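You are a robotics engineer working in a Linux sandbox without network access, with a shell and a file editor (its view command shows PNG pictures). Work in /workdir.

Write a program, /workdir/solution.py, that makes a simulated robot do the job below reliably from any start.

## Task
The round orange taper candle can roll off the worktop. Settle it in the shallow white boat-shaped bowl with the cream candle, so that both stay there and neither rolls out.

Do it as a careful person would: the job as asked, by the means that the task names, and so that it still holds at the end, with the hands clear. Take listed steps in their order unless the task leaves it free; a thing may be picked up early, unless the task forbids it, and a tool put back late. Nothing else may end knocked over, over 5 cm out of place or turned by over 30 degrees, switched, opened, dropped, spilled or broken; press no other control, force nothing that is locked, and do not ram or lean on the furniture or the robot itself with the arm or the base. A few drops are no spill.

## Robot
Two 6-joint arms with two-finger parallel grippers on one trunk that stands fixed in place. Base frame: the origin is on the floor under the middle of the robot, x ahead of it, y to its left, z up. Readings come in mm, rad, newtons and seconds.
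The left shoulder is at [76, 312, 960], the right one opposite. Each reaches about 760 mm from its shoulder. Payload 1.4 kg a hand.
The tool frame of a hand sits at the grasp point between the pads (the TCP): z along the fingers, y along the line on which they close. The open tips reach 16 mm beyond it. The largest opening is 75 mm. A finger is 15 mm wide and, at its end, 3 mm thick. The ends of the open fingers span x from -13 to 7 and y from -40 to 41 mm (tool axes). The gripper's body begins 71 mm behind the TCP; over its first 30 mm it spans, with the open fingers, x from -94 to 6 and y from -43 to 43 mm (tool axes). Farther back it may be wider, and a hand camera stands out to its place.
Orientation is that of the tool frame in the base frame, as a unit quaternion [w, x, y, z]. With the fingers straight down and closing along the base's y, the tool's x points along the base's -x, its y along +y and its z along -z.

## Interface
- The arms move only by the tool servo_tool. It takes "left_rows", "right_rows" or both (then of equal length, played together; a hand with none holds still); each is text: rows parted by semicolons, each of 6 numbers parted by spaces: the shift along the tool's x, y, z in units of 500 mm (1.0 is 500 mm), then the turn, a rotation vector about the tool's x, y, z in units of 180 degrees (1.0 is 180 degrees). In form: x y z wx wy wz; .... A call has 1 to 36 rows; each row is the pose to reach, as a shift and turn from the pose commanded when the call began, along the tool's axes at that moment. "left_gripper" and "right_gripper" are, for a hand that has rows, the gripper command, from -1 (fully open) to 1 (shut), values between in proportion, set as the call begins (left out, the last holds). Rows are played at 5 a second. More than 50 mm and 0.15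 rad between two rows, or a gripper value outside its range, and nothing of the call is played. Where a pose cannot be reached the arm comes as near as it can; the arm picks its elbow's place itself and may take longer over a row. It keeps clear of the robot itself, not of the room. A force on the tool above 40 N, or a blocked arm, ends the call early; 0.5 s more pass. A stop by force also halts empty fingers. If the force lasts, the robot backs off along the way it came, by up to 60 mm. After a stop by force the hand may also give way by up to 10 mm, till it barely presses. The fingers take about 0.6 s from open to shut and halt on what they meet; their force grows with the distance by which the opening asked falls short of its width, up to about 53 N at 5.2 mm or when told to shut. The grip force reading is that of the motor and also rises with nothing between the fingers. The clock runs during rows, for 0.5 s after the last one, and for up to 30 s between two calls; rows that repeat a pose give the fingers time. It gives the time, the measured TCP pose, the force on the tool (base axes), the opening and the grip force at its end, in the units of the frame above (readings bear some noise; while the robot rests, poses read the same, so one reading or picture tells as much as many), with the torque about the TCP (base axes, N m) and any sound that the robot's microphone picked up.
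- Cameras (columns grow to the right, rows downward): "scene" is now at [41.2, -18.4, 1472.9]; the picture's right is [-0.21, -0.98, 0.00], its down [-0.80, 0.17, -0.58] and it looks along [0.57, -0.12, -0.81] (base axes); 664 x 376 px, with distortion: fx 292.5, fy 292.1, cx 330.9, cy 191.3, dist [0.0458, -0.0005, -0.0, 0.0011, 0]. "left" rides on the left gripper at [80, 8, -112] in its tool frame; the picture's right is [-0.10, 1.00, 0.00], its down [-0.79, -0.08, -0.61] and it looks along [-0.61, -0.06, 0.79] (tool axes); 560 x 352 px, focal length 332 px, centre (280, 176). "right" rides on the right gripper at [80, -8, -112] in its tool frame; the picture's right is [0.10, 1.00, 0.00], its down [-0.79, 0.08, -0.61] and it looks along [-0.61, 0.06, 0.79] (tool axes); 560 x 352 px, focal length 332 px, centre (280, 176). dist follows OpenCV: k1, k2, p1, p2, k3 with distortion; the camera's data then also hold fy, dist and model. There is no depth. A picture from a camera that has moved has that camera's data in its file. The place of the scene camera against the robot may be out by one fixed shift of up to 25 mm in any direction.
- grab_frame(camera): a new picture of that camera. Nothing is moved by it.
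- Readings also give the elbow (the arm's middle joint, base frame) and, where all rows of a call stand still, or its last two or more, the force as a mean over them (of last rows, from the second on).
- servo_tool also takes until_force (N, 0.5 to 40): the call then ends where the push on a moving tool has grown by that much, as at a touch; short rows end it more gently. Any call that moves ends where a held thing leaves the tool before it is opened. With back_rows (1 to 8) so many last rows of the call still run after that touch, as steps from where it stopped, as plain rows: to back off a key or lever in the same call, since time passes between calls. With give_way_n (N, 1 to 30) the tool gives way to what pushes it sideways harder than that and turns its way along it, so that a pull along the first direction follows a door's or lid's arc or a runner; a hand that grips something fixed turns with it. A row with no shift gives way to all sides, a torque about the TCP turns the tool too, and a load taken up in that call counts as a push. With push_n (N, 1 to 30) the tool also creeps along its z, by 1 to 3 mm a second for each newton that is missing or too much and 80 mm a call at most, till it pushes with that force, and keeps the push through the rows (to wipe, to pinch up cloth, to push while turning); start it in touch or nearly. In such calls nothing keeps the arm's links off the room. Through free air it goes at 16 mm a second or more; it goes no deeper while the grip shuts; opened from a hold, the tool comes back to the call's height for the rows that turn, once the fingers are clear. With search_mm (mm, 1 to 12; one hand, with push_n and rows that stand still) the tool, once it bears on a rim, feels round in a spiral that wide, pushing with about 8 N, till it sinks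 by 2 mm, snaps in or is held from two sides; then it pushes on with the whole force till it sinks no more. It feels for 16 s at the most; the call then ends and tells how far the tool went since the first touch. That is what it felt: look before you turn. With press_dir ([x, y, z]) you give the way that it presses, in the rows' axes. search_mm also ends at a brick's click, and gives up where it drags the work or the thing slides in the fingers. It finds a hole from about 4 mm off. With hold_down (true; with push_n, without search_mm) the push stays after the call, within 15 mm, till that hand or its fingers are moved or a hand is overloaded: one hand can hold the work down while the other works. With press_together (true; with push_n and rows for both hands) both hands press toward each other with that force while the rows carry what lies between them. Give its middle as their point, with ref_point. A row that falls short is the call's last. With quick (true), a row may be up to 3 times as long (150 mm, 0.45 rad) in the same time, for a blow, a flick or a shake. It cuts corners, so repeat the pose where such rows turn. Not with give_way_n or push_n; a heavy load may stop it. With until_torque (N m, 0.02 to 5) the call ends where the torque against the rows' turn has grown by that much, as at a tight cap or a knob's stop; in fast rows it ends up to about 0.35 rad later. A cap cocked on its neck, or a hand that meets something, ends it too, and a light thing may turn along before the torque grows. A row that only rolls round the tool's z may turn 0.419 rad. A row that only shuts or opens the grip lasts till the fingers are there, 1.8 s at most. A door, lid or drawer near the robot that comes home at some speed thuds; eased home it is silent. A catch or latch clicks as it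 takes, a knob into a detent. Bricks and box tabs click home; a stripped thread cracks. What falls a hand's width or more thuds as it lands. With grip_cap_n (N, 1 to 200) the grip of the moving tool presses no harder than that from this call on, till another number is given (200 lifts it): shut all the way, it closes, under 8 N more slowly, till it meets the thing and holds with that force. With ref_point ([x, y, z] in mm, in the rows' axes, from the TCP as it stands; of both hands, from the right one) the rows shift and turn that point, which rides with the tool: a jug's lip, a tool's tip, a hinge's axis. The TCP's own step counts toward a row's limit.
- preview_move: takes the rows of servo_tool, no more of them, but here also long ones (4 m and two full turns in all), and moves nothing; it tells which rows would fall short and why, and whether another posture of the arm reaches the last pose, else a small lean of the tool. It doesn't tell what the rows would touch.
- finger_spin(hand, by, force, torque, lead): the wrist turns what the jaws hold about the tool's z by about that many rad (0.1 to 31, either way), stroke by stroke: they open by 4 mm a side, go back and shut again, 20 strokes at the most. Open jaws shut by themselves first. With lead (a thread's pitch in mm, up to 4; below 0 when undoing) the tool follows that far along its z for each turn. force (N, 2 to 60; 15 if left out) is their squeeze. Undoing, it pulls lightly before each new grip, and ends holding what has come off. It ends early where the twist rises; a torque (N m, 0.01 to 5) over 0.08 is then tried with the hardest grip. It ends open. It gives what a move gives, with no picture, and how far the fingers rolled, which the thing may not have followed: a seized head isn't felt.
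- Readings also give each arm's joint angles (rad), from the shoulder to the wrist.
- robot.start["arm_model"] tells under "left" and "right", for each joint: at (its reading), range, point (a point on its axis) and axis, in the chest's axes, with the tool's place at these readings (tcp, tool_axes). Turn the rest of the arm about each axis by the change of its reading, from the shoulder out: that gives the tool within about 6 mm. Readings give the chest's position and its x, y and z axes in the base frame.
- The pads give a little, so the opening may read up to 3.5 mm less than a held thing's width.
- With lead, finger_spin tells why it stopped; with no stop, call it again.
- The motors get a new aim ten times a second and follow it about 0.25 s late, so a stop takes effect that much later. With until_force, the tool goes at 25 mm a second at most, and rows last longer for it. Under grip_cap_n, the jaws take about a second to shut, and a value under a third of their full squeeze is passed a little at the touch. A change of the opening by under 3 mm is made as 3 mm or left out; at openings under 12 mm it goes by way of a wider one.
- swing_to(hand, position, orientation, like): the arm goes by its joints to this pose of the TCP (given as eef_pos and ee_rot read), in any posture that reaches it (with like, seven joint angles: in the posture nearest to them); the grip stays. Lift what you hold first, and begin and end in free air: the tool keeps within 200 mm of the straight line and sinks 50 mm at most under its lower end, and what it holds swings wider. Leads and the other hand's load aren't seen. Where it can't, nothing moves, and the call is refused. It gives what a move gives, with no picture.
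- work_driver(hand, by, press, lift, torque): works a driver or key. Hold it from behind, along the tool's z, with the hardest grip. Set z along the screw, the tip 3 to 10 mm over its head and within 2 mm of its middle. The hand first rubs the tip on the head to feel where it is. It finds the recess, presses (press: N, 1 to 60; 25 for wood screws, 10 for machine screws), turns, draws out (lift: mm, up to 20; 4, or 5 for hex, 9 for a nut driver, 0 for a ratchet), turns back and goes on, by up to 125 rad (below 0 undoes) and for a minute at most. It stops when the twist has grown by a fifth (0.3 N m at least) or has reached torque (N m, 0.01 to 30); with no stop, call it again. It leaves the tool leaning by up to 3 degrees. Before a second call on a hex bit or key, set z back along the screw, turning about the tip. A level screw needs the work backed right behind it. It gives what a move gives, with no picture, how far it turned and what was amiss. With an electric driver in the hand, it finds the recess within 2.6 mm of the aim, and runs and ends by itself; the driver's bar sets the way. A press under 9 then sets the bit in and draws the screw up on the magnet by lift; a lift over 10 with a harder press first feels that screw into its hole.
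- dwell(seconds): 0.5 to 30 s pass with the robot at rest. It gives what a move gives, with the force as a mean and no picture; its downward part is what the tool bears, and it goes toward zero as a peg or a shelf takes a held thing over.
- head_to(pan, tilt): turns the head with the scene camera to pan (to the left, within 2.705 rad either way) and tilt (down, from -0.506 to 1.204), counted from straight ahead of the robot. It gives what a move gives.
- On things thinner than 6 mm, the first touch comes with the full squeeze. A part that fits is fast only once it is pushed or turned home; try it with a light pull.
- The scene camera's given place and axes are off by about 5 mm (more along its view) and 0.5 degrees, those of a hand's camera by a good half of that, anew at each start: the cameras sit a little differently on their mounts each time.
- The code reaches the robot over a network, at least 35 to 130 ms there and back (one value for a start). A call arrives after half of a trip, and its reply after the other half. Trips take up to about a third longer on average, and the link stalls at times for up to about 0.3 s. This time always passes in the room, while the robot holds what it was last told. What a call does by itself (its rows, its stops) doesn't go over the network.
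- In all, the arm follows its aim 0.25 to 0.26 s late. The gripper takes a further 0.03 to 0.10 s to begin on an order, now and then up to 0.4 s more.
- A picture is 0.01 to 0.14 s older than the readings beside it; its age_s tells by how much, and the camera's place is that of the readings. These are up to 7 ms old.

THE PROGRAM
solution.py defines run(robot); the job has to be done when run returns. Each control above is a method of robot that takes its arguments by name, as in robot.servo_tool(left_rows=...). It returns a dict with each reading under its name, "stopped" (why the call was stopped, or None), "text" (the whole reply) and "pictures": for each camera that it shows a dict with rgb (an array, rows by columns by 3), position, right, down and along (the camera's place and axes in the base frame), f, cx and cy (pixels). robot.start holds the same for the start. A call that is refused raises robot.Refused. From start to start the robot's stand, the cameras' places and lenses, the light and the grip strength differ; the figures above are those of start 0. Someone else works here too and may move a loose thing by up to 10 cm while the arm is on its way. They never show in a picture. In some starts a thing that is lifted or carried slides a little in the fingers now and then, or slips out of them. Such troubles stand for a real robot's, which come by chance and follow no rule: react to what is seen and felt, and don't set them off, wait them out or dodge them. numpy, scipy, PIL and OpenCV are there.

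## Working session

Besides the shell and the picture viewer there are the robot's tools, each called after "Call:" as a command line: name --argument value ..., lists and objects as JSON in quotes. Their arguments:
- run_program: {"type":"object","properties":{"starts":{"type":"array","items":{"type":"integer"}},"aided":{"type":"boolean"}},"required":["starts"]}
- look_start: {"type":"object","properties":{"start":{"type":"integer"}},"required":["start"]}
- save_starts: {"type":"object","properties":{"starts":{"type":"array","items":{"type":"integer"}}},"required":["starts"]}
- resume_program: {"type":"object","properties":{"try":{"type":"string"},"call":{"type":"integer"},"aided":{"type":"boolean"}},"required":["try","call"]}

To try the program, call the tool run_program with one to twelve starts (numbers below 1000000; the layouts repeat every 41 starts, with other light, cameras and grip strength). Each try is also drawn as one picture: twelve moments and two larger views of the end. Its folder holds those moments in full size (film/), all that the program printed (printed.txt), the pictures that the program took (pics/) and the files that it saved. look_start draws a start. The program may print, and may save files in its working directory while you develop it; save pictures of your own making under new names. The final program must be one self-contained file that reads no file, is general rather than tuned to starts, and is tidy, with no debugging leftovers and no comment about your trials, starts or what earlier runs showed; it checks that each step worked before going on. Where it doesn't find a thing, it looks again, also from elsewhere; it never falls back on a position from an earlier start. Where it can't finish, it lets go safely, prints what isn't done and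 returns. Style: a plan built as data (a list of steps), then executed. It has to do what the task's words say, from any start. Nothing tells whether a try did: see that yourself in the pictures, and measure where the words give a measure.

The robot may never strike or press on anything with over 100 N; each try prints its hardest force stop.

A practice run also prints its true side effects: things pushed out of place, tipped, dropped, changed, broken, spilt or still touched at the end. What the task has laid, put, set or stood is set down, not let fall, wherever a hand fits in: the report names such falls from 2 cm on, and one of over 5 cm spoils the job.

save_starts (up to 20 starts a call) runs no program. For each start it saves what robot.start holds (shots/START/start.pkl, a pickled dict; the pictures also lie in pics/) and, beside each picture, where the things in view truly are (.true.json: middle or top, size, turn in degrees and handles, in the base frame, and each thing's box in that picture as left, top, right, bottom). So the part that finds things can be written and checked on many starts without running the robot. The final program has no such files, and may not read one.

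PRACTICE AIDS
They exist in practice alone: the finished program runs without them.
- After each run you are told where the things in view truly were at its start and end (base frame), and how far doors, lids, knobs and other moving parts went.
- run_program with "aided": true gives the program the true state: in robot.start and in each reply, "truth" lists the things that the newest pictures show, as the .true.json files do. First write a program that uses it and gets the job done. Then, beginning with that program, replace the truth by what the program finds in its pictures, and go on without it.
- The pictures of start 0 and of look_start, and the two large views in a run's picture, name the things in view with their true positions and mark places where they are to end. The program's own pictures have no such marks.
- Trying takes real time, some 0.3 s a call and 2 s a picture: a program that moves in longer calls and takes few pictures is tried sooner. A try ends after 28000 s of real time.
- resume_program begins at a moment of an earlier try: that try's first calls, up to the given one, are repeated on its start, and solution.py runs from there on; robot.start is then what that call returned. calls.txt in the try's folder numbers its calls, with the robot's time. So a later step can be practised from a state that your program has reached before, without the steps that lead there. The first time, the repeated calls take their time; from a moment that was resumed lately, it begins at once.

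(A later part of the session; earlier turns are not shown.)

```bash
cd /workdir/dev && ls && cat build.sh fault.sh && wc -l p*.py && cat p1_model.py
```

```text
S.py
ba.pkl
ba.py
body.pkl
build.sh
cam.py
cr.py
dbg.py
ed.py
fault.sh
feas.py
feas2.py
fitbody.py
fitshape.py
fr.py
fr2.py
grid.npy
held.py
jo.py
jo2.py
kin.py
mkexp.py
ov.py
p1_model.py
p2_see.py
p3_plan.py
p4_job.py
p5_debug.py
p6_faults.py
raw.py
replay.py
shape.pkl
show.py
t42.py
t_arm.py
t_batch.py
t_hand.py
t_plan.py
t_scene.py
views.pkl
views.py
wall.py
cd /workdir/dev; cat p1_model.py p2_see.py p3_plan.py p4_job.py > S.py; cp S.py ../solution.py; [ "$1" = debug ] && cat p5_debug.py >> ../solution.py; python -c "import sys; sys.path.insert(0,'..'); import solution" ; wc -l S.py; rm -rf ../__pycache__
cd /workdir/dev; sh build.sh debug; python - "$1" <<'P'
import sys
open('../solution.py','a').write(open('p6_faults.py').read().replace('SCENARIOS',sys.argv[1]))
P
python -c "import sys; sys.path.insert(0,'..'); import solution"; rm -rf ../__pycache__
  244 p1_model.py
  493 p2_see.py
  273 p3_plan.py
  384 p4_job.py
   48 p5_debug.py
   38 p6_faults.py
 1480 total
"""Settle the orange taper candle in the boat-shaped bowl, with the cream candle.

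One Gaussian belief holds the places of the things together with the errors of the arms and
cameras; every picture refines it by matching outlines to edges. Grips and arm poses are
searched against that belief for reach and clearance. Units: mm and rad, in the base frame.
"""
import cv2
import numpy as np
from scipy import ndimage
from scipy.spatial import cKDTree
from scipy.spatial.transform import Rotation

DEG = np.pi / 180
UP = np.array([0.0, 0.0, 1.0])
RNG = np.random.default_rng(0)

# ------------------------------------------------------------------ shapes

# A candle's frame sits at its middle, with x toward the wick. Rows: x, radius.
CANDLE_PROFILE = np.array([(-120, 9.7), (-85, 10.0), (20, 9.1), (60, 7.9), (109, 5.6), (120, 2.0)])
CANDLE_X = np.linspace(-114, 116, 24)
CANDLE_R = np.interp(CANDLE_X, *CANDLE_PROFILE.T)
LYING_HEIGHT, LYING_SLOPE = 8.6, -1.4 * DEG

# The bowl's frame sits under its middle, with x along its length. Its sides dip under its ends.
BOWL_RADII, BOWL_HEIGHT, BOWL_DIP, BOWL_WALL = np.array([154.4, 107.4]), 95.0, 12.0, 4.0
BOWL_PROFILE = np.array([(0, 0), (.4, .001), (.58, .05), (.65, .1), (.735, .2), (.795, .3),
                         (.845, .4), (.885, .5), (.915, .6), (.965, .8), (1, 1)])

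# The worktop's frame sits at its front right corner: x inward along the cabinet, y to the left.
USUAL_WORKTOP_HEIGHT, WORKTOP_THICKNESS = 910.0, 60.0

# A finger's cross-sections in the tool frame. Rows: z, thickness, least x.
FINGER = [(14, 3, -9), (7, 4, -13), (0, 5, -17), (-8, 7, -25), (-17, 10, -35), (-27, 14, -47),
          (-38, 18, -60), (-48, 22, -72), (-57, 25, -90)]
FINGER_CORNER = np.array([5.5, 0.0, 16.0])
FULL_OPENING = 75.0
BITE = 7.8      # how far the fingers' corner reaches past the axis of a candle that they grip


def rim_points(angle):
    return np.stack([BOWL_RADII[0] * np.cos(angle), BOWL_RADII[1] * np.sin(angle),
                     BOWL_HEIGHT - BOWL_DIP * np.sin(angle) ** 2], -1)


def bowl_section(points):
    """For points in the bowl's frame: share of the way out to the rim, and wall and rim heights."""
    unit = points[..., :2] / BOWL_RADII
    share = np.linalg.norm(unit, axis=-1) + 1e-9
    rim = BOWL_HEIGHT - BOWL_DIP * (unit[..., 1] / share) ** 2
    return share, rim * np.interp(share, *BOWL_PROFILE.T), rim


class BowlField:
    """Distance from points in the bowl's frame to its shell, from a table for one quarter."""
    STEP, SHAPE, FAR = 4.0, (72, 60, 58), 125.0

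    def __init__(self):
        rim = rim_points(np.linspace(0, np.pi / 2, 70))
        at = np.linspace(0, len(BOWL_PROFILE) - 1, 70)
        rings = [np.interp(at, np.arange(len(BOWL_PROFILE)), column) for column in BOWL_PROFILE.T]
        shell = np.concatenate([rim * [share, share, height] for share, height in zip(*rings)])
        nodes = np.moveaxis(np.indices(self.SHAPE), 0, -1) * self.STEP
        self.table = np.minimum(cKDTree(shell).query(nodes, distance_upper_bound=self.FAR)[0], self.FAR)

    def __call__(self, points):
        index = np.moveaxis(np.abs(points) / self.STEP, -1, 0)
        return ndimage.map_coordinates(self.table, index, order=1, cval=self.FAR)


def hand_parts(gap):
    """The hand as named groups of spheres (x, y, z, radius) in the tool frame."""
    parts = {name: [(x, sign * (gap / 2 + y), z, 2.0) for z, thick, back in FINGER
                    for x in np.linspace(4, back, (4 - back) // 12 + 2) for y in {thick - 2, 1}
                    if y == thick - 2 or x in (4, back)]
             for name, sign in (("finger", 1), ("thumb", -1))}
    parts["body"] = [(x, y, z, 6.0) for x in np.linspace(0, -88, 7)
                     for z, half in ((-63, 44), (-80, 37), (-95, 37))
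                     for y in np.linspace(-half, half, 5 if x == 0 else 2)]
    parts["wrist"] = [(-44, 0, z, 36) for z in (-125, -160, -195)]
    parts["camera"] = [(x, 0, -124, 11) for x in range(-5, 75, 15)] + [(87, 0, -121, 24)]
    return {name: np.array(spheres, float) for name, spheres in parts.items()}


# ------------------------------------------------------------------ geometry, on stacks of poses

def unit(v):
    return v / (np.linalg.norm(v, axis=-1, keepdims=True) + 1e-12)


def turn(rotvec):
    return Rotation.from_rotvec(rotvec).as_matrix()


def euler(axes, *angles):
    return Rotation.from_euler(axes, np.stack(np.broadcast_arrays(*angles), -1)).as_matrix()


def inverse(rot):
    return np.swapaxes(rot, -1, -2)


def rotate(rot, v):
    return (rot @ v[..., None])[..., 0]


def out_of(frame, points):
    """Points given in a frame (origin, axes), expressed in its parent."""
    return points @ inverse(frame[1]) + frame[0][..., None, :]


def into(frame, points):
    return (points - frame[0][..., None, :]) @ frame[1]


def direction(azimuth, slope):
    return np.stack([np.cos(azimuth) * np.cos(slope), np.sin(azimuth) * np.cos(slope), np.sin(slope)], -1)


def line_values(middle, axis):
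    """A candle as the belief stores it: middle, azimuth and slope."""
    return np.concatenate([middle, np.arctan2(axis[..., 1:2], axis[..., :1]), np.arcsin(axis[..., 2:])], -1)


def line_of(values):
    return values[..., :3], direction(values[..., 3], values[..., 4])


def carried(frame, line):
    """A line (middle, axis) given in a frame, expressed in its parent."""
    return frame[0] + rotate(frame[1], line[0]), rotate(frame[1], line[1])


def undone(frame):
    return -rotate(inverse(frame[1]), frame[0]), inverse(frame[1])


def candle_spine(middle, axis):
    return middle[..., None, :] + CANDLE_X[:, None] * axis[..., None, :]


def hold_for(grips, flip, bite=BITE):
    """The candle's values in the tool frame, from rows of: place along it, and pitch of the fingers against it.
    The camera is on the wick's side or, with a flip of -1, on the foot's."""
    along, pitch = grips.T
    axis = flip * direction(0 * pitch, -pitch)
    middle = FINGER_CORNER + bite * direction(0 * pitch, -pitch - np.pi / 2) - along[:, None] * axis
    return line_values(middle, axis)


def rod_distance(points, start, end, radii):
    """Distance to a rod whose radii are spread evenly from its start to its end."""
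    share = np.clip((points - start) @ (end - start) / np.sum((end - start) ** 2), 0, 1)
    offset = points - start - share[..., None] * (end - start)
    return np.linalg.norm(offset, axis=-1) - np.interp(share, np.linspace(0, 1, len(radii)), radii)


def corner_distance(a, b):
    """Signed distance to the quarter in which a and b are both negative."""
    return np.hypot(np.maximum(a, 0), np.maximum(b, 0)) + np.minimum(np.maximum(a, b), 0)


def short(value, wanted):
    return np.maximum(0, wanted - value)


def grid(*axes):
    return np.stack(np.meshgrid(*axes, indexing="ij"), -1).reshape(-1, len(axes))


def evolve(cost, crowd, spread, rounds=14, low=-np.inf, high=np.inf):
    """Minimise cost, which rates a stack of vectors, beginning with the given crowd."""
    costs = np.concatenate([cost(part) for part in np.array_split(crowd, len(crowd) // 3000 + 1)])
    for k in range(rounds):
        best = np.argsort(costs)[:24]
        a, b, c = crowd[best][RNG.integers(0, len(best), (3, 240))]
        noise = RNG.normal(size=a.shape) * spread * RNG.uniform(0.2, 1, (len(a), 1)) * 0.1 ** (k / rounds)
        children = np.clip(a + RNG.uniform(0, 0.8, (len(a), 1)) * (b - c) + noise, low, high)
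        crowd, costs = np.r_[crowd[best], children], np.r_[costs[best], cost(children)]
    return crowd[np.argmin(costs)], costs.min()


ARM_RADII = np.array([50, 48, 48, 58, 58, 44, 42, 44, 42, 38.0])


def arm_centres(points, axes):
    """A row of spheres from the shoulder to the wrist's motor, from each joint's point and axis."""
    shoulder, elbow, wrist, hinge, flange = np.moveaxis(points[:, 1:], 1, 0)
    crook = elbow + 55 * np.cross(unit(wrist - elbow), axes[:, 2])
    motor = hinge + 0.7 * axes[:, 4] * ((hinge - flange) * axes[:, 4]).sum(1, keepdims=True)
    return np.stack([*np.linspace(shoulder, elbow, 4), *np.linspace(crook, wrist, 4), hinge, motor], 1)


class Chain:
    """The kinematics of one arm, as its motors read."""
    JOINTS = [0, 1, 3, 4, 5, 6]
    LIMIT_MARGIN, LEAST_ELBOW_BEND = 0.09, 0.42

    def __init__(self, start, side):
        model = start["arm_model"][side]
        chest = np.array(start["chest position"]), np.array(start["chest axes"], float).T
        self.at = np.array(model["at"])[self.JOINTS]
        self.points = out_of(chest, np.array(model["point"])[self.JOINTS])
        self.axes = unit(np.array(model["axis"])[self.JOINTS]) @ chest[1].T
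        self.tcp = out_of(chest, np.array([model["tcp"]]))[0]
        self.tool = Rotation.from_matrix(chest[1] @ np.array(model["tool_axes"]).T).as_matrix()
        self.low, self.high = (np.array(model["range"])[self.JOINTS] + [self.LIMIT_MARGIN, -self.LIMIT_MARGIN]).T
        self.low[2] = self.LEAST_ELBOW_BEND
        self.home = np.array([0.0, 0.14, 2.06, np.pi - 2.2, np.pi / 2, 0.0])

    def links(self, q):
        """Tool position and axes, and each joint's point and axis."""
        rot, shift, points, axes = np.tile(np.eye(3), (len(q), 1, 1)), np.zeros((len(q), 3)), [], []
        for angle, point, axis in zip((q - self.at).T, self.points, self.axes):
            points.append(rot @ point + shift)
            axes.append(rot @ axis)
            rot = rot @ turn(angle[:, None] * axis)
            shift = points[-1] - rot @ point
        return rot @ self.tcp + shift, rot @ self.tool, np.stack(points, 1), np.stack(axes, 1)

    def true_links(self, q, errors):
        """The same with the arm's errors: joint offsets, which move the tool least at home, and a shift."""
        offsets = np.atleast_2d(errors)[:, :6]
        shift = errors[..., 6:9] + self.links(self.home[None])[0] - self.links(self.home + offsets)[0]
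        position, rot, points, axes = self.links(q + offsets)
        return position + shift, rot, points + shift[:, None], axes

    def solve(self, position, rot, errors, seed=None):
        """Joint readings that truly put the tool at these poses, and by how much they miss."""
        offsets = errors[:6]
        position = position - self.true_links(self.home[None], errors)[0] + self.links((self.home + offsets)[None])[0]
        q = np.broadcast_to([0.3, 0.6, 1.0, 0.8, np.pi / 2, 0.0] if seed is None else seed, (len(position), 6))
        for _ in range(12):
            at, tool, points, axes = self.links(q + offsets)
            miss = np.c_[position - at, 200 * Rotation.from_matrix(rot @ inverse(tool)).as_rotvec()]
            effect = np.concatenate([np.cross(axes, at[:, None] - points), 200 * axes], 2)
            wish = (effect @ miss[..., None])[..., 0]
            effect[(q <= self.low) & (wish < 0) | (q >= self.high) & (wish > 0)] = 0
            step = np.linalg.solve(effect @ inverse(effect) + 100 * np.eye(6), effect @ miss[..., None])[..., 0]
            step *= 0.5 / np.maximum(0.5, np.abs(step).max(1, keepdims=True))
            q = np.clip(q + step, self.low, self.high)
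        return q, np.linalg.norm(miss, axis=1)
```

```bash
cd /workdir/dev && cat p2_see.py
```

```text
# ------------------------------------------------------------------ belief

SIDES, THINGS = ("right", "left"), ("bowl", "candle", "cream", "worktop")
ARM_DOUBT = np.r_[np.array([0.5, 0.6, 0.6, 4, 3.5, 3.5]) * DEG, [5] * 3, [2] * 3, [0.3 * DEG] * 3]
DOUBT = {
    "scene": np.r_[[14] * 3, [0.5 * DEG] * 3],      # the head camera's shift and turn
    "right": ARM_DOUBT,                             # joint offsets, shift, the camera's shift and turn
    "left": ARM_DOUBT,
    "play": np.r_[[0.4] * 3, [0.15 * DEG] * 3],      # what differs from picture to picture
    "height": np.array([30.0]),                     # of the worktop
    "worktop": np.array([30, 30, 5 * DEG]),
    "bowl": np.array([30, 30, 10 * DEG]),
    "cream": np.array([5, 5, 4, 3 * DEG, 3 * DEG]),  # in the bowl's frame
    "candle": np.array([30, 30, 0.5, 10 * DEG, 0.3 * DEG]),  # over the worktop, or in the hand that holds it
}
ENDS = np.cumsum([len(doubt) for doubt in DOUBT.values()])
AT = {name: slice(end - len(doubt), end) for (name, doubt), end in zip(DOUBT.items(), ENDS)}
ARM_DRIFT = np.r_[np.array([0.2, 0.2, 0.2, 0.4, 0.4, 0.4]) * DEG, [1] * 3, [0] * 6]    # after a move of 1 rad
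FREE_CANDLE_DOUBT = np.array([8, 8, 8, 5 * DEG, 5 * DEG])
HELD_CANDLE_DOUBT = np.array([3, 1.5, 3, 1.5 * DEG, 3 * DEG])
SLIPPED_CANDLE_DOUBT = np.array([5, 3, 5, 2 * DEG, 8 * DEG])


class Belief:
    """Mean and covariance of all that is estimated. Methods with x take a stack of states."""

    def __init__(self, start):
        self.chains = {side: Chain(start, side) for side in SIDES}
        self.reading = start
        self.mean = np.zeros(ENDS[-1])
        self.mean[AT["height"]] = USUAL_WORKTOP_HEIGHT
        self.cov = np.diag(np.concatenate(list(DOUBT.values())) ** 2)
        self.known = set()
        self.holder = None

    def __getitem__(self, name):
        return self.mean[AT[name]]

    def reset(self, name, value, doubt):
        self.mean, self.cov = self.mean.copy(), self.cov.copy()
        self.mean[AT[name]] = value
        self.cov[AT[name]] = self.cov[:, AT[name]] = 0
        self.loosen(name, doubt)

    def loosen(self, name, doubt):
        self.cov[AT[name], AT[name]] += np.diag(np.square(doubt))

    def joints(self, side):
        return np.array(self.reading[side + "_joint angles"])[Chain.JOINTS]

    def gap(self, side):
        return self.reading[side + "_finger_gap"]

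    def hand(self, side, x=None):
        x = self.mean[None] if x is None else x
        at, tool = self.chains[side].true_links(self.joints(side)[None], x[:, AT[side]])[:2]
        return at + x[:, AT["play"]][:, :3], turn(x[:, AT["play"]][:, 3:]) @ tool

    def frame(self, thing, x=None):
        """Of the bowl or the worktop."""
        x = self.mean[None] if x is None else x
        values = x[:, AT[thing]]
        return np.c_[values[:, :2], x[:, AT["height"]]], turn(values[:, 2:] * UP)

    def line(self, thing, x=None):
        """Middle and axis of a candle."""
        x = self.mean[None] if x is None else x
        middle, axis = line_of(x[:, AT[thing]])
        if thing == "cream":
            return carried(self.frame("bowl", x), (middle, axis))
        if self.holder:
            return carried(self.hand(self.holder, x), (middle, axis))
        return middle + x[:, AT["height"]] * UP, axis

    def allow_for_nudges(self):
        """Loose things may have shifted since the last look, the candle most easily along its length."""
        self.loosen("bowl", [0.5, 0.5, 0.2 * DEG])
        self.loosen("cream", [0.5, 0.5, 0.3, 0.2 * DEG, 0.2 * DEG])
        self.loosen("candle", [1, 0.8, 1, 0.4 * DEG, 2 * DEG] if self.holder else [1.5, 1.5, 0.2, DEG, 0.1 * DEG])
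        slide = np.r_[(3 if self.holder else 7) * line_of(self["candle"])[1], 0, 0]
        self.cov[AT["candle"], AT["candle"]] += np.outer(slide, slide)

    def take(self, side):
        """The fingers have shut on the candle, which centres it between them."""
        middle, axis = (part[0] for part in carried(undone(self.hand(side)), self.line("candle")))
        self.holder = side
        self.reset("candle", line_values(middle * [1, 0, 1], unit(axis * [1, 0, 1])), HELD_CANDLE_DOUBT)

    def let_go(self, doubt):
        middle, axis = (part[0] for part in self.line("candle"))
        self.holder = None
        self.reset("candle", line_values(middle - self["height"] * UP, axis), doubt)


# ------------------------------------------------------------------ pictures

class Edges:
    """The edges of one channel of a picture, looked up by place and by the way they rise."""
    SECTORS = 16

    def __init__(self, channel, least, allowed=True):
        gy, gx = (ndimage.gaussian_filter(channel, 0.9, order=order) for order in ((1, 0), (0, 1)))
        size = np.hypot(gx, gy)
        v, u = np.nonzero((size > max(least, 3 * np.percentile(size, 25))) & allowed)
        way = unit(np.c_[gx[v, u], gy[v, u]])
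        ahead, behind = (ndimage.map_coordinates(size, [v + s * way[:, 1], u + s * way[:, 0]], order=1,
                                                 mode="nearest") for s in (1, -1))
        peak = (size[v, u] >= ahead) & (size[v, u] > behind)
        ridge = np.zeros(size.shape, np.uint8)
        ridge[v[peak], u[peak]] = 1
        _, labels, stats, _ = cv2.connectedComponentsWithStats(ridge)
        keep = peak & (stats[labels[v, u], cv2.CC_STAT_AREA] >= 6)
        shift = (ahead - behind)[keep] / (4 * size[v, u] - 2 * ahead - 2 * behind)[keep]
        self.pixels, self.way, self.shape = np.c_[u, v][keep], way[keep], size.shape
        self.places = np.r_[self.pixels + shift[:, None] * self.way, [[1e4, 1e4]]]
        self.tables = {}

    def table(self, signed):
        """For each sector and pixel, the index of the nearest edge that rises that way."""
        if signed not in self.tables:
            table = np.full((self.SECTORS, *self.shape), -1, np.int32)
            for k, angle in enumerate(np.arange(self.SECTORS) * 2 * np.pi / self.SECTORS):
                agree = self.way @ [np.cos(angle), np.sin(angle)]
                chosen = np.flatnonzero((agree if signed else np.abs(agree)) > np.cos(24 * DEG))
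                if len(chosen):
                    free = np.ones(self.shape, np.uint8)
                    free[self.pixels[chosen, 1], self.pixels[chosen, 0]] = 0
                    labels = cv2.distanceTransformWithLabels(free, cv2.DIST_L2, 5, labelType=cv2.DIST_LABEL_PIXEL)[1]
                    table[k] = chosen[labels - 1]
            self.tables[signed] = table
        return self.tables[signed]

    def nearest(self, rows, columns, normals, signed):
        angle = np.arctan2(normals[..., 1], normals[..., 0])
        sector = np.rint(angle * self.SECTORS / (2 * np.pi)).astype(int) % self.SECTORS
        return self.places[self.table(signed)[sector, rows, columns]]


class Picture:
    """One picture, with its edges and with what the robot itself covers."""

    def __init__(self, camera, data, belief):
        self.camera, self.data, self.belief = camera, data, belief
        red, green, blue = np.moveaxis(data["rgb"].astype(np.float32), -1, 0)
        grey = (red + green + blue) / 3
        level = np.percentile(grey, 85)
        soft = [ndimage.gaussian_filter(c, 0.8) for c in (red, green, blue)]
        self.orange = (soft[0] > 1.45 * soft[1] + 4) & (soft[0] > 1.7 * soft[2] + 4) & (soft[1] > 0.85 * soft[2])
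        self.orange = ndimage.binary_opening(self.orange)
        near_orange = ndimage.binary_dilation(self.orange, iterations=3)
        redness = (red - green) / (red + green + 0.15 * level)
        close_up = camera != "scene"    # close up, the candle's shaded flank looks dark rather than red
        fringe = (ndimage.binary_dilation(ndimage.gaussian_filter(redness, 0.8) > 0.11, iterations=6 if close_up else 2)
                  & ~ndimage.binary_erosion(self.orange, iterations=3, border_value=1))
        leafy = ndimage.binary_opening((soft[1] > 1.08 * soft[0] + 1) & (soft[1] > 1.2 * soft[2] + 1))
        plain = ~near_orange & ~ndimage.binary_dilation(leafy, iterations=3)
        light = Edges(grey / level, 0.012, plain)
        self.edges = {"bowl": light, "worktop": light,
                      "candle": Edges(redness - close_up * 0.4 * blue / level, 0.018, fringe),
                      "cream": Edges((0.5 * (red + green) - blue) / level, 0.008, plain)}
        self.shape = grey.shape
        self.covered = self.robot_mask()
        self.hidden = {thing: self.covered | near_orange for thing in self.edges}
        self.hidden["candle"] = self.covered & (close_up | ~ndimage.binary_dilation(self.orange))

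    def eye(self, x):
        """The camera's frame under each state."""
        position = np.array(self.data["position"], float)
        rot = np.array([self.data[key] for key in ("right", "down", "along")], float).T
        if self.camera == "scene":
            errors = x[:, AT["scene"]] + 0.3 * x[:, AT["play"]]
            return position + errors[:, :3], turn(errors[:, 3:]) @ rot
        q = self.belief.joints(self.camera)
        read_at, read_rot = (part[0] for part in self.belief.chains[self.camera].links(q[None])[:2])
        at, tool = self.belief.hand(self.camera, x)
        mount = x[:, AT[self.camera]][:, 9:]
        return (at + rotate(tool, (position - read_at) @ read_rot + mount[:, :3]),
                tool @ turn(mount[:, 3:]) @ read_rot.T @ rot)

    def project(self, eye, points):
        """Pixels and depths."""
        local = into(eye, points)
        depth = local[..., 2]
        a, b = (np.clip(local[..., k] / np.maximum(depth, 10), -3, 3) for k in (0, 1))
        if "dist" in self.data:
            k1, k2, p1, p2, k3 = self.data["dist"]
            r = a * a + b * b
            gain = 1 + r * (k1 + r * (k2 + r * k3))
            a, b = a * gain + 2 * p1 * a * b + p2 * (r + 2 * a * a), b * gain + p1 * (r + 2 * b * b) + 2 * p2 * a * b
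        f = self.data["f"]
        return np.stack([f * a + self.data["cx"], self.data.get("fy", f) * b + self.data["cy"]], -1), depth

    def on_level(self, pixels, height):
        """Where the rays of these pixels meet a level plane."""
        f = self.data["f"]
        matrix = np.array([[f, 0, self.data["cx"]], [0, self.data.get("fy", f), self.data["cy"]], [0, 0, 1]])
        flat = cv2.undistortPoints(pixels[:, None].astype(float), matrix, np.array(self.data.get("dist", [0.0] * 5)))
        origin, rot = (part[0] for part in self.eye(self.belief.mean[None]))
        rays = np.c_[flat[:, 0], np.ones(len(flat))] @ rot.T
        return origin + rays * ((height - origin[2]) / np.minimum(rays[:, 2], -0.05))[:, None]

    def robot_mask(self):
        mask = np.zeros(self.shape, np.uint8)
        eye = self.eye(self.belief.mean[None])
        ring = direction(np.linspace(0, 2 * np.pi, 10), np.zeros(10))[:, :2]
        for side, chain in self.belief.chains.items():
            at, tool, *joints = chain.true_links(self.belief.joints(side)[None], self.belief[side])
            own = side == self.camera
            groups = [(out_of((at, tool), spheres[:, :3]), spheres[:, 3] + (0.5 if own else 12))
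                      for name, spheres in hand_parts(self.belief.gap(side)).items()
                      if not (own and name in ("wrist", "camera"))]
            if not own:
                arm = arm_centres(*joints)
                groups += [(arm[:, k:k + 2], ARM_RADII[k:k + 2] + 8) for k in range(len(ARM_RADII) - 1)]
            for centres, radii in groups:
                pixels, depth = (part[0] for part in self.project(eye, centres))
                if depth.min() > 30:
                    blob = pixels[:, None] + (self.data["f"] * radii / depth)[:, None, None] * ring
                    cv2.fillConvexPoly(mask, cv2.convexHull(np.rint(blob).astype(np.int32).reshape(-1, 2)), 1)
        return mask > 0


class Outline:
    """Marks along the outline that a thing shows in a picture, under any state."""
    RINGS = np.array([(x, r * np.cos(a), r * np.sin(a)) for x, r in CANDLE_PROFILE
                      for a in np.linspace(0, 2 * np.pi, 32, endpoint=False)])

    def __init__(self, picture, thing, x, cull=True):
        self.picture, self.thing = picture, thing
        eye = picture.eye(x[None])
        if thing == "bowl":
            angle = np.linspace(0, 2 * np.pi, 80, endpoint=False)
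            self.marks, ahead = rim_points(angle), rim_points(angle + 0.01)
        elif thing == "worktop":
            steps = np.arange(15, 560, 20.0)[:, None]
            self.marks = np.r_[steps * [1, 0, 0], steps * [0, 1, 0] - WORKTOP_THICKNESS * UP]
            ahead = self.marks + np.repeat([[1, 0, 0], [0, -1, 0]], len(steps), 0)
        else:
            self.marks, ahead = self.candle_marks(x, eye)
        self.ahead = self.marks + unit(ahead - self.marks)
        if cull and thing != "bowl" and "bowl" in picture.belief.known:
            shown = ~self.behind_bowl(out_of(self.frame(x[None], eye), self.marks)[0], x, eye[0][0])
            self.marks, self.ahead = self.marks[shown], self.ahead[shown]

    def frame(self, x, eye):
        belief = self.picture.belief
        if self.thing in ("bowl", "worktop"):
            return belief.frame(self.thing, x)
        middle, axis = belief.line(self.thing, x)
        across = unit(np.cross(axis, middle - eye[0]))
        return middle, np.stack([axis, across, np.cross(axis, across)], -1)

    def candle_marks(self, x, eye, count=64):
        """Marks round the silhouette, closer together at its ends."""
        rays = self.RINGS - into(self.frame(x[None], eye), eye[0])[0]
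        along = unit((unit(rays[0]) + unit(rays[-1])) * [1, 0, 1])
        flat = np.c_[rays @ np.cross([0, 1, 0], along), rays[:, 1]] / np.maximum(rays @ along, 1)[:, None]
        hull = cv2.convexHull(1000 * flat.astype(np.float32), clockwise=True, returnPoints=False)[:, 0]
        corners = self.RINGS[np.r_[hull, hull[0]]]
        sides = np.diff(corners, axis=0)
        lengths = np.r_[0, np.cumsum(np.linalg.norm(sides * [1, 3, 3], axis=1))]
        at = np.linspace(0, lengths[-1], count, endpoint=False)
        marks = np.stack([np.interp(at, lengths, column) for column in corners.T], 1)
        return marks, marks + sides[np.minimum(np.searchsorted(lengths, at, "right"), len(sides)) - 1]

    def behind_bowl(self, points, x, origin):
        ranges = np.minimum(np.arange(6, 420, 3.0), np.linalg.norm(origin - points, axis=1, keepdims=True))
        rays = points[:, None] + unit(origin - points)[:, None] * ranges[..., None]
        local = into(tuple(part[0] for part in self.picture.belief.frame("bowl", x[None])), rays)
        share, wall, rim = bowl_section(local)
        inside, low = (share < 1) & (local[..., 2] > wall), local[..., 2] < rim + 2
        return ((inside[:, 1:] != inside[:, :-1]) & low[:, 1:]).any(1)

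    def pixels(self, x):
        """For each state and mark: its pixel, the outline's normal there, and its depth."""
        eye = self.picture.eye(x)
        frame = self.frame(x, eye)
        pixels, depth = self.picture.project(eye, out_of(frame, self.marks))
        along = unit(self.picture.project(eye, out_of(frame, self.ahead))[0] - pixels)
        return pixels, np.stack([along[..., 1], -along[..., 0]], -1), depth

    def compare(self, x):
        """For each state and mark: its offset from the nearest like edge, its normal and depth,
        and whether it is in view."""
        pixels, normals, depth = self.pixels(x)
        height, width = self.picture.shape
        columns, rows = np.moveaxis(np.rint(pixels).astype(int), -1, 0)
        shown = (depth > 30) & (columns > 2) & (rows > 2) & (columns < width - 3) & (rows < height - 3)
        columns, rows = np.clip(columns, 0, width - 1), np.clip(rows, 0, height - 1)
        edges = self.picture.edges[self.thing].nearest(rows, columns, normals, self.thing != "bowl")
        return pixels - edges, normals, depth, shown & ~self.picture.hidden[self.thing][rows, columns]

    def misfit(self, x, reach):
        offsets, _, depth, shown = self.compare(x)
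        reach = np.hypot(reach, 1.5 * self.picture.data["f"] / np.maximum(depth, 30))
        return np.where(shown, np.minimum(np.linalg.norm(offsets, axis=-1) / reach, 1), 0.75).sum(1)

    def support(self, x):
        """How many marks are in view, and the share of them that lie on an edge."""
        offsets, _, depth, shown = (part[0] for part in self.compare(x[None]))
        near = np.linalg.norm(offsets, axis=-1) < np.hypot(1.5, 1.2 * self.picture.data["f"] / np.maximum(depth, 30))
        return int(shown.sum()), (near & shown).sum() / max(1, shown.sum())


def effect_on(outlines, x):
    """How each value of the state moves each mark along its normal."""
    steps = np.concatenate(list(DOUBT.values())) * 1e-3
    columns = []
    for outline in outlines:
        pixels, normals, _ = outline.pixels(np.r_[x[None], x + np.diag(steps)])
        columns.append(((pixels[1:] - pixels[0]) * normals[0]).sum(-1) / steps[:, None])
    return np.concatenate(columns, 1).T


def match(picture, things):
    """The belief's mean and covariance after this picture; the belief itself is left as it is."""
    prior, cov = picture.belief.mean, picture.belief.cov
    outlines = [Outline(picture, thing, prior) for thing in things]
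    root = np.linalg.cholesky(cov)
    shown = np.concatenate([outline.compare(prior[None])[3][0] for outline in outlines])
    if not shown.any():
        return prior, cov
    _, sizes, ways = np.linalg.svd(effect_on(outlines, prior)[shown] @ root / np.sqrt(shown.sum()), full_matrices=False)
    basis = ways[:max(1, (sizes > 0.5).sum())] @ root.T
    crowd = np.r_[np.zeros((1, len(basis))), RNG.normal(size=(int(np.clip(600 * sizes[0], 500, 12000)), len(basis)))]
    reach = np.clip(0.4 * sizes[0], 3, 7)
    best, _ = evolve(lambda z: sum(outline.misfit(prior + z @ basis, reach) for outline in outlines)
                     + 0.25 * (z * z).sum(1), crowd, 0.3, 10 if sizes[0] < 5 else 20)
    x = prior + best @ basis
    for reach in (5, 4, 3, 3, 2.5, 2.5, 2.5):
        outlines = [Outline(picture, thing, x) for thing in things]
        offsets, normals, depth, shown = (np.concatenate(parts, 1)[0]
                                          for parts in zip(*(outline.compare(x[None]) for outline in outlines)))
        per_mm = picture.data["f"] / np.maximum(depth, 30)
        trust = shown * np.maximum(0, 1 - (offsets ** 2).sum(1) / (reach ** 2 + (1.5 * per_mm) ** 2))
        weight = trust / np.hypot(2.0 if picture.camera == "scene" else 1.3, 1.3 * per_mm)
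        effect = effect_on(outlines, x) * weight[:, None]
        gain = np.linalg.solve(effect @ cov @ effect.T + np.eye(len(weight)), effect @ cov).T
        x = prior + gain @ (effect @ (x - prior) - weight * (offsets * normals).sum(1))
    cov = cov - gain @ effect @ cov
    return x, (cov + cov.T) / 2


def leaning_in_bowl(feet):
    """Candles that rest in the bowl, in its frame, from rows of: the foot's x and y, and the azimuth."""
    foot = np.c_[feet[:, :2], bowl_section(feet)[1] + BOWL_WALL + 10]
    level = direction(feet[:, 2], 0 * feet[:, 2])
    spans = np.arange(60, 232, 4.0)
    share, wall, _ = bowl_section(foot[:, None] + spans[:, None] * level[:, None])
    rise = wall + 11 - foot[:, 2:]
    touches = (share < 1.03) & (np.hypot(spans, rise) < 245)
    axis = direction(feet[:, 2], np.where(touches, np.arctan2(rise, spans), -1).max(1))
    return line_values(foot + 120 * axis, axis)


def guesses(picture, thing):
    """Ways to search a whole picture for a thing. Each: a crowd of parameters, their spread,
    the map from them to the thing's values, and the doubt about what is found."""
    belief = picture.belief
    feet = grid(np.arange(-110, 111, 10), np.arange(-70, 71, 10), np.arange(0, 360, 6) * DEG)
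    feet = feet[bowl_section(feet)[0] < 0.8]
    if thing == "worktop":
        crowd = grid(np.arange(200, 700, 14), np.arange(-750, 100, 14), np.arange(-30, 31, 3) * DEG)
        corners = np.c_[crowd[:, :2], np.full(len(crowd), belief["height"])], turn(crowd[:, 2:] * UP)
        bowl = into(corners, belief.frame("bowl")[0])[:, 0]
        return [(crowd[(bowl[:, :2] > 90).all(1)], [8, 8, 2 * DEG], lambda v: v, DOUBT[thing])]
    if thing == "bowl":
        crowd = grid(np.arange(350, 900, 11), np.arange(-550, 550, 11), np.arange(0, 180, 15) * DEG)
        if thing in belief.known:
            crowd = belief[thing] + grid(*[np.arange(-120, 121, 8)] * 2, np.arange(-60, 61, 10) * DEG)
        return [(crowd, [8, 8, 8 * DEG], lambda v: v, DOUBT[thing])]
    if thing == "cream":
        return [(feet, [6, 6, 4 * DEG], leaning_in_bowl, DOUBT[thing])]
    if belief.holder:
        # The hand's camera tells well how the candle has swung in the fingers; the head's, how far it has slid.
        middle, axis = line_of(belief[thing])
        if picture.camera == "scene":
            slides = grid(np.arange(-40, 41, 2.0))
            return [(slides, [2], lambda v: belief[thing] + v * np.r_[axis, 0, 0], HELD_CANDLE_DOUBT)]

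        def swung(v):
            along = np.full(len(v), (FINGER_CORNER - middle) @ axis)
            return hold_for(np.c_[along, v[:, 0]], np.sign(axis[0]), np.clip(v[:, 1:], 0, 20))
        return [(grid(np.arange(-60, 90, 2) * DEG, np.arange(0, 19, 2)), [3 * DEG, 2], swung, HELD_CANDLE_DOUBT)]
    rows, columns = np.nonzero(picture.orange)
    if len(rows) < 20:
        return []
    chosen = RNG.integers(0, len(rows), 15000)
    spots = picture.on_level(np.c_[columns, rows][chosen], belief["height"][0] + LYING_HEIGHT)
    azimuth = RNG.uniform(-np.pi, np.pi, len(spots))
    lying = np.c_[spots[:, :2], azimuth]
    ways = [(lying, [8, 8, 4 * DEG],
             lambda v: np.c_[v[:, :2], np.full(len(v), LYING_HEIGHT), v[:, 2], np.full(len(v), LYING_SLOPE)],
             DOUBT[thing])]
    if "bowl" in belief.known:
        def in_bowl(v):
            values = leaning_in_bowl(v) + np.abs(v[:, 3:]) * [0, 0, 1, 0, 0]
            values[:, :3] = out_of(belief.frame("bowl"), values[:, :3])[0] - belief["height"] * UP
            return values + [0, 0, 0, belief["bowl"][2], 0]
        ways.append((np.c_[feet, RNG.uniform(0, 20, len(feet))], [6, 6, 4 * DEG, 3], in_bowl, FREE_CANDLE_DOUBT))
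    return ways


def candidates(picture, thing):
    """Search the whole picture for a thing; gives its likeliest values, each with its doubt."""
    mean = picture.belief.mean
    found = []
    for crowd, spread, to_values, doubt in guesses(picture, thing):
        def states(parameters):
            x = np.tile(mean, (len(parameters), 1))
            x[:, AT[thing]] = to_values(parameters)
            return x

        def misfits(outline, reach):
            return lambda parameters: outline.misfit(states(parameters), reach)

        rough = misfits(Outline(picture, thing, states(crowd[len(crowd) // 2][None])[0], cull=False), 5)
        ranked = crowd[np.argsort(np.concatenate([rough(part) for part in np.array_split(crowd, 20)]))]
        for _ in range(8):
            near = (np.abs(ranked - ranked[0]) < 3 * np.array(spread)).all(1)
            fine = misfits(Outline(picture, thing, states(ranked[:1])[0], cull=False), 3)
            best, misfit = evolve(fine, ranked[near][:100], np.array(spread), 6)
            found.append((misfit, to_values(best[None])[0], doubt))
            ranked = ranked[~near]
            if not len(ranked):
                break
    return [entry[1:] for entry in sorted(found, key=lambda entry: entry[0])[:4]]


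ENOUGH_MARKS = 14
SUPPORT_TO_KEEP, SUPPORT_TO_FIND, SUPPORT_BEYOND_DOUBT = 0.55, 0.75, 0.85


def locate(picture, thing, tries, count_now, share_now):
    """Try a thing at other values; the best goes into the belief if it clearly beats the present fit."""
    belief = picture.belief
    before = belief.mean, belief.cov
    best, most = before, 1.25 * count_now * share_now ** 3
    needed = max(SUPPORT_TO_FIND, share_now + 0.1 if count_now >= ENOUGH_MARKS else 0)
    enough = ENOUGH_MARKS if thing == "candle" and belief.holder == picture.camera else 2 * ENOUGH_MARKS
    for values, doubt in tries:
        belief.reset(thing, values, doubt)
        x, cov = match(picture, [thing])
        belief.mean, belief.cov = before
        count, share = Outline(picture, thing, x).support(x)
        if count >= enough and share >= needed and count * share ** 3 > most:
            best, most = (x, cov), count * share ** 3
    belief.mean, belief.cov = best
    return best is not before


def find(picture, thing, seen, count, share):
    """Search for a thing that fits the picture badly or not at all. Gives whether it was found."""
    belief = picture.belief
    if thing == "candle" and belief.holder:
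        if count < ENOUGH_MARKS and picture.camera == "scene":
            return False
        if locate(picture, thing, [(belief[thing], SLIPPED_CANDLE_DOUBT)], count, share):
            return True
        worth_it = picture.camera == "scene" or thing not in seen
    else:
        worth_it = thing == "candle" or picture.camera == "scene" and (thing == "bowl" or "bowl" in seen)
    return worth_it and locate(picture, thing, candidates(picture, thing), count, share)


def absorb(picture):
    """Update the belief with a picture; a thing that is not where it was is searched for.
    Gives the things that the picture confirms."""
    belief = picture.belief
    belief.reset("play", 0, DOUBT["play"])
    seen, support = [thing for thing in THINGS if thing in belief.known], {}
    while seen:
        x, cov = match(picture, seen)
        support.update({thing: Outline(picture, thing, x).support(x) for thing in seen})
        fitting = [thing for thing in seen
                   if support[thing][0] >= ENOUGH_MARKS and support[thing][1] >= SUPPORT_TO_KEEP]
        if fitting == seen:
            belief.mean, belief.cov = x, cov
            break
        seen = fitting
    seen = set(seen)
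    for thing in THINGS:
        count, share = support.get(thing, (0, 0))
        if thing in belief.known:
            in_view = count >= ENOUGH_MARKS / 2
            if thing == "worktop" or (share >= SUPPORT_BEYOND_DOUBT if in_view else thing != "candle"):
                continue
        if find(picture, thing, seen, count, share):
            belief.known.add(thing)
            seen.add(thing)
    return seen
```

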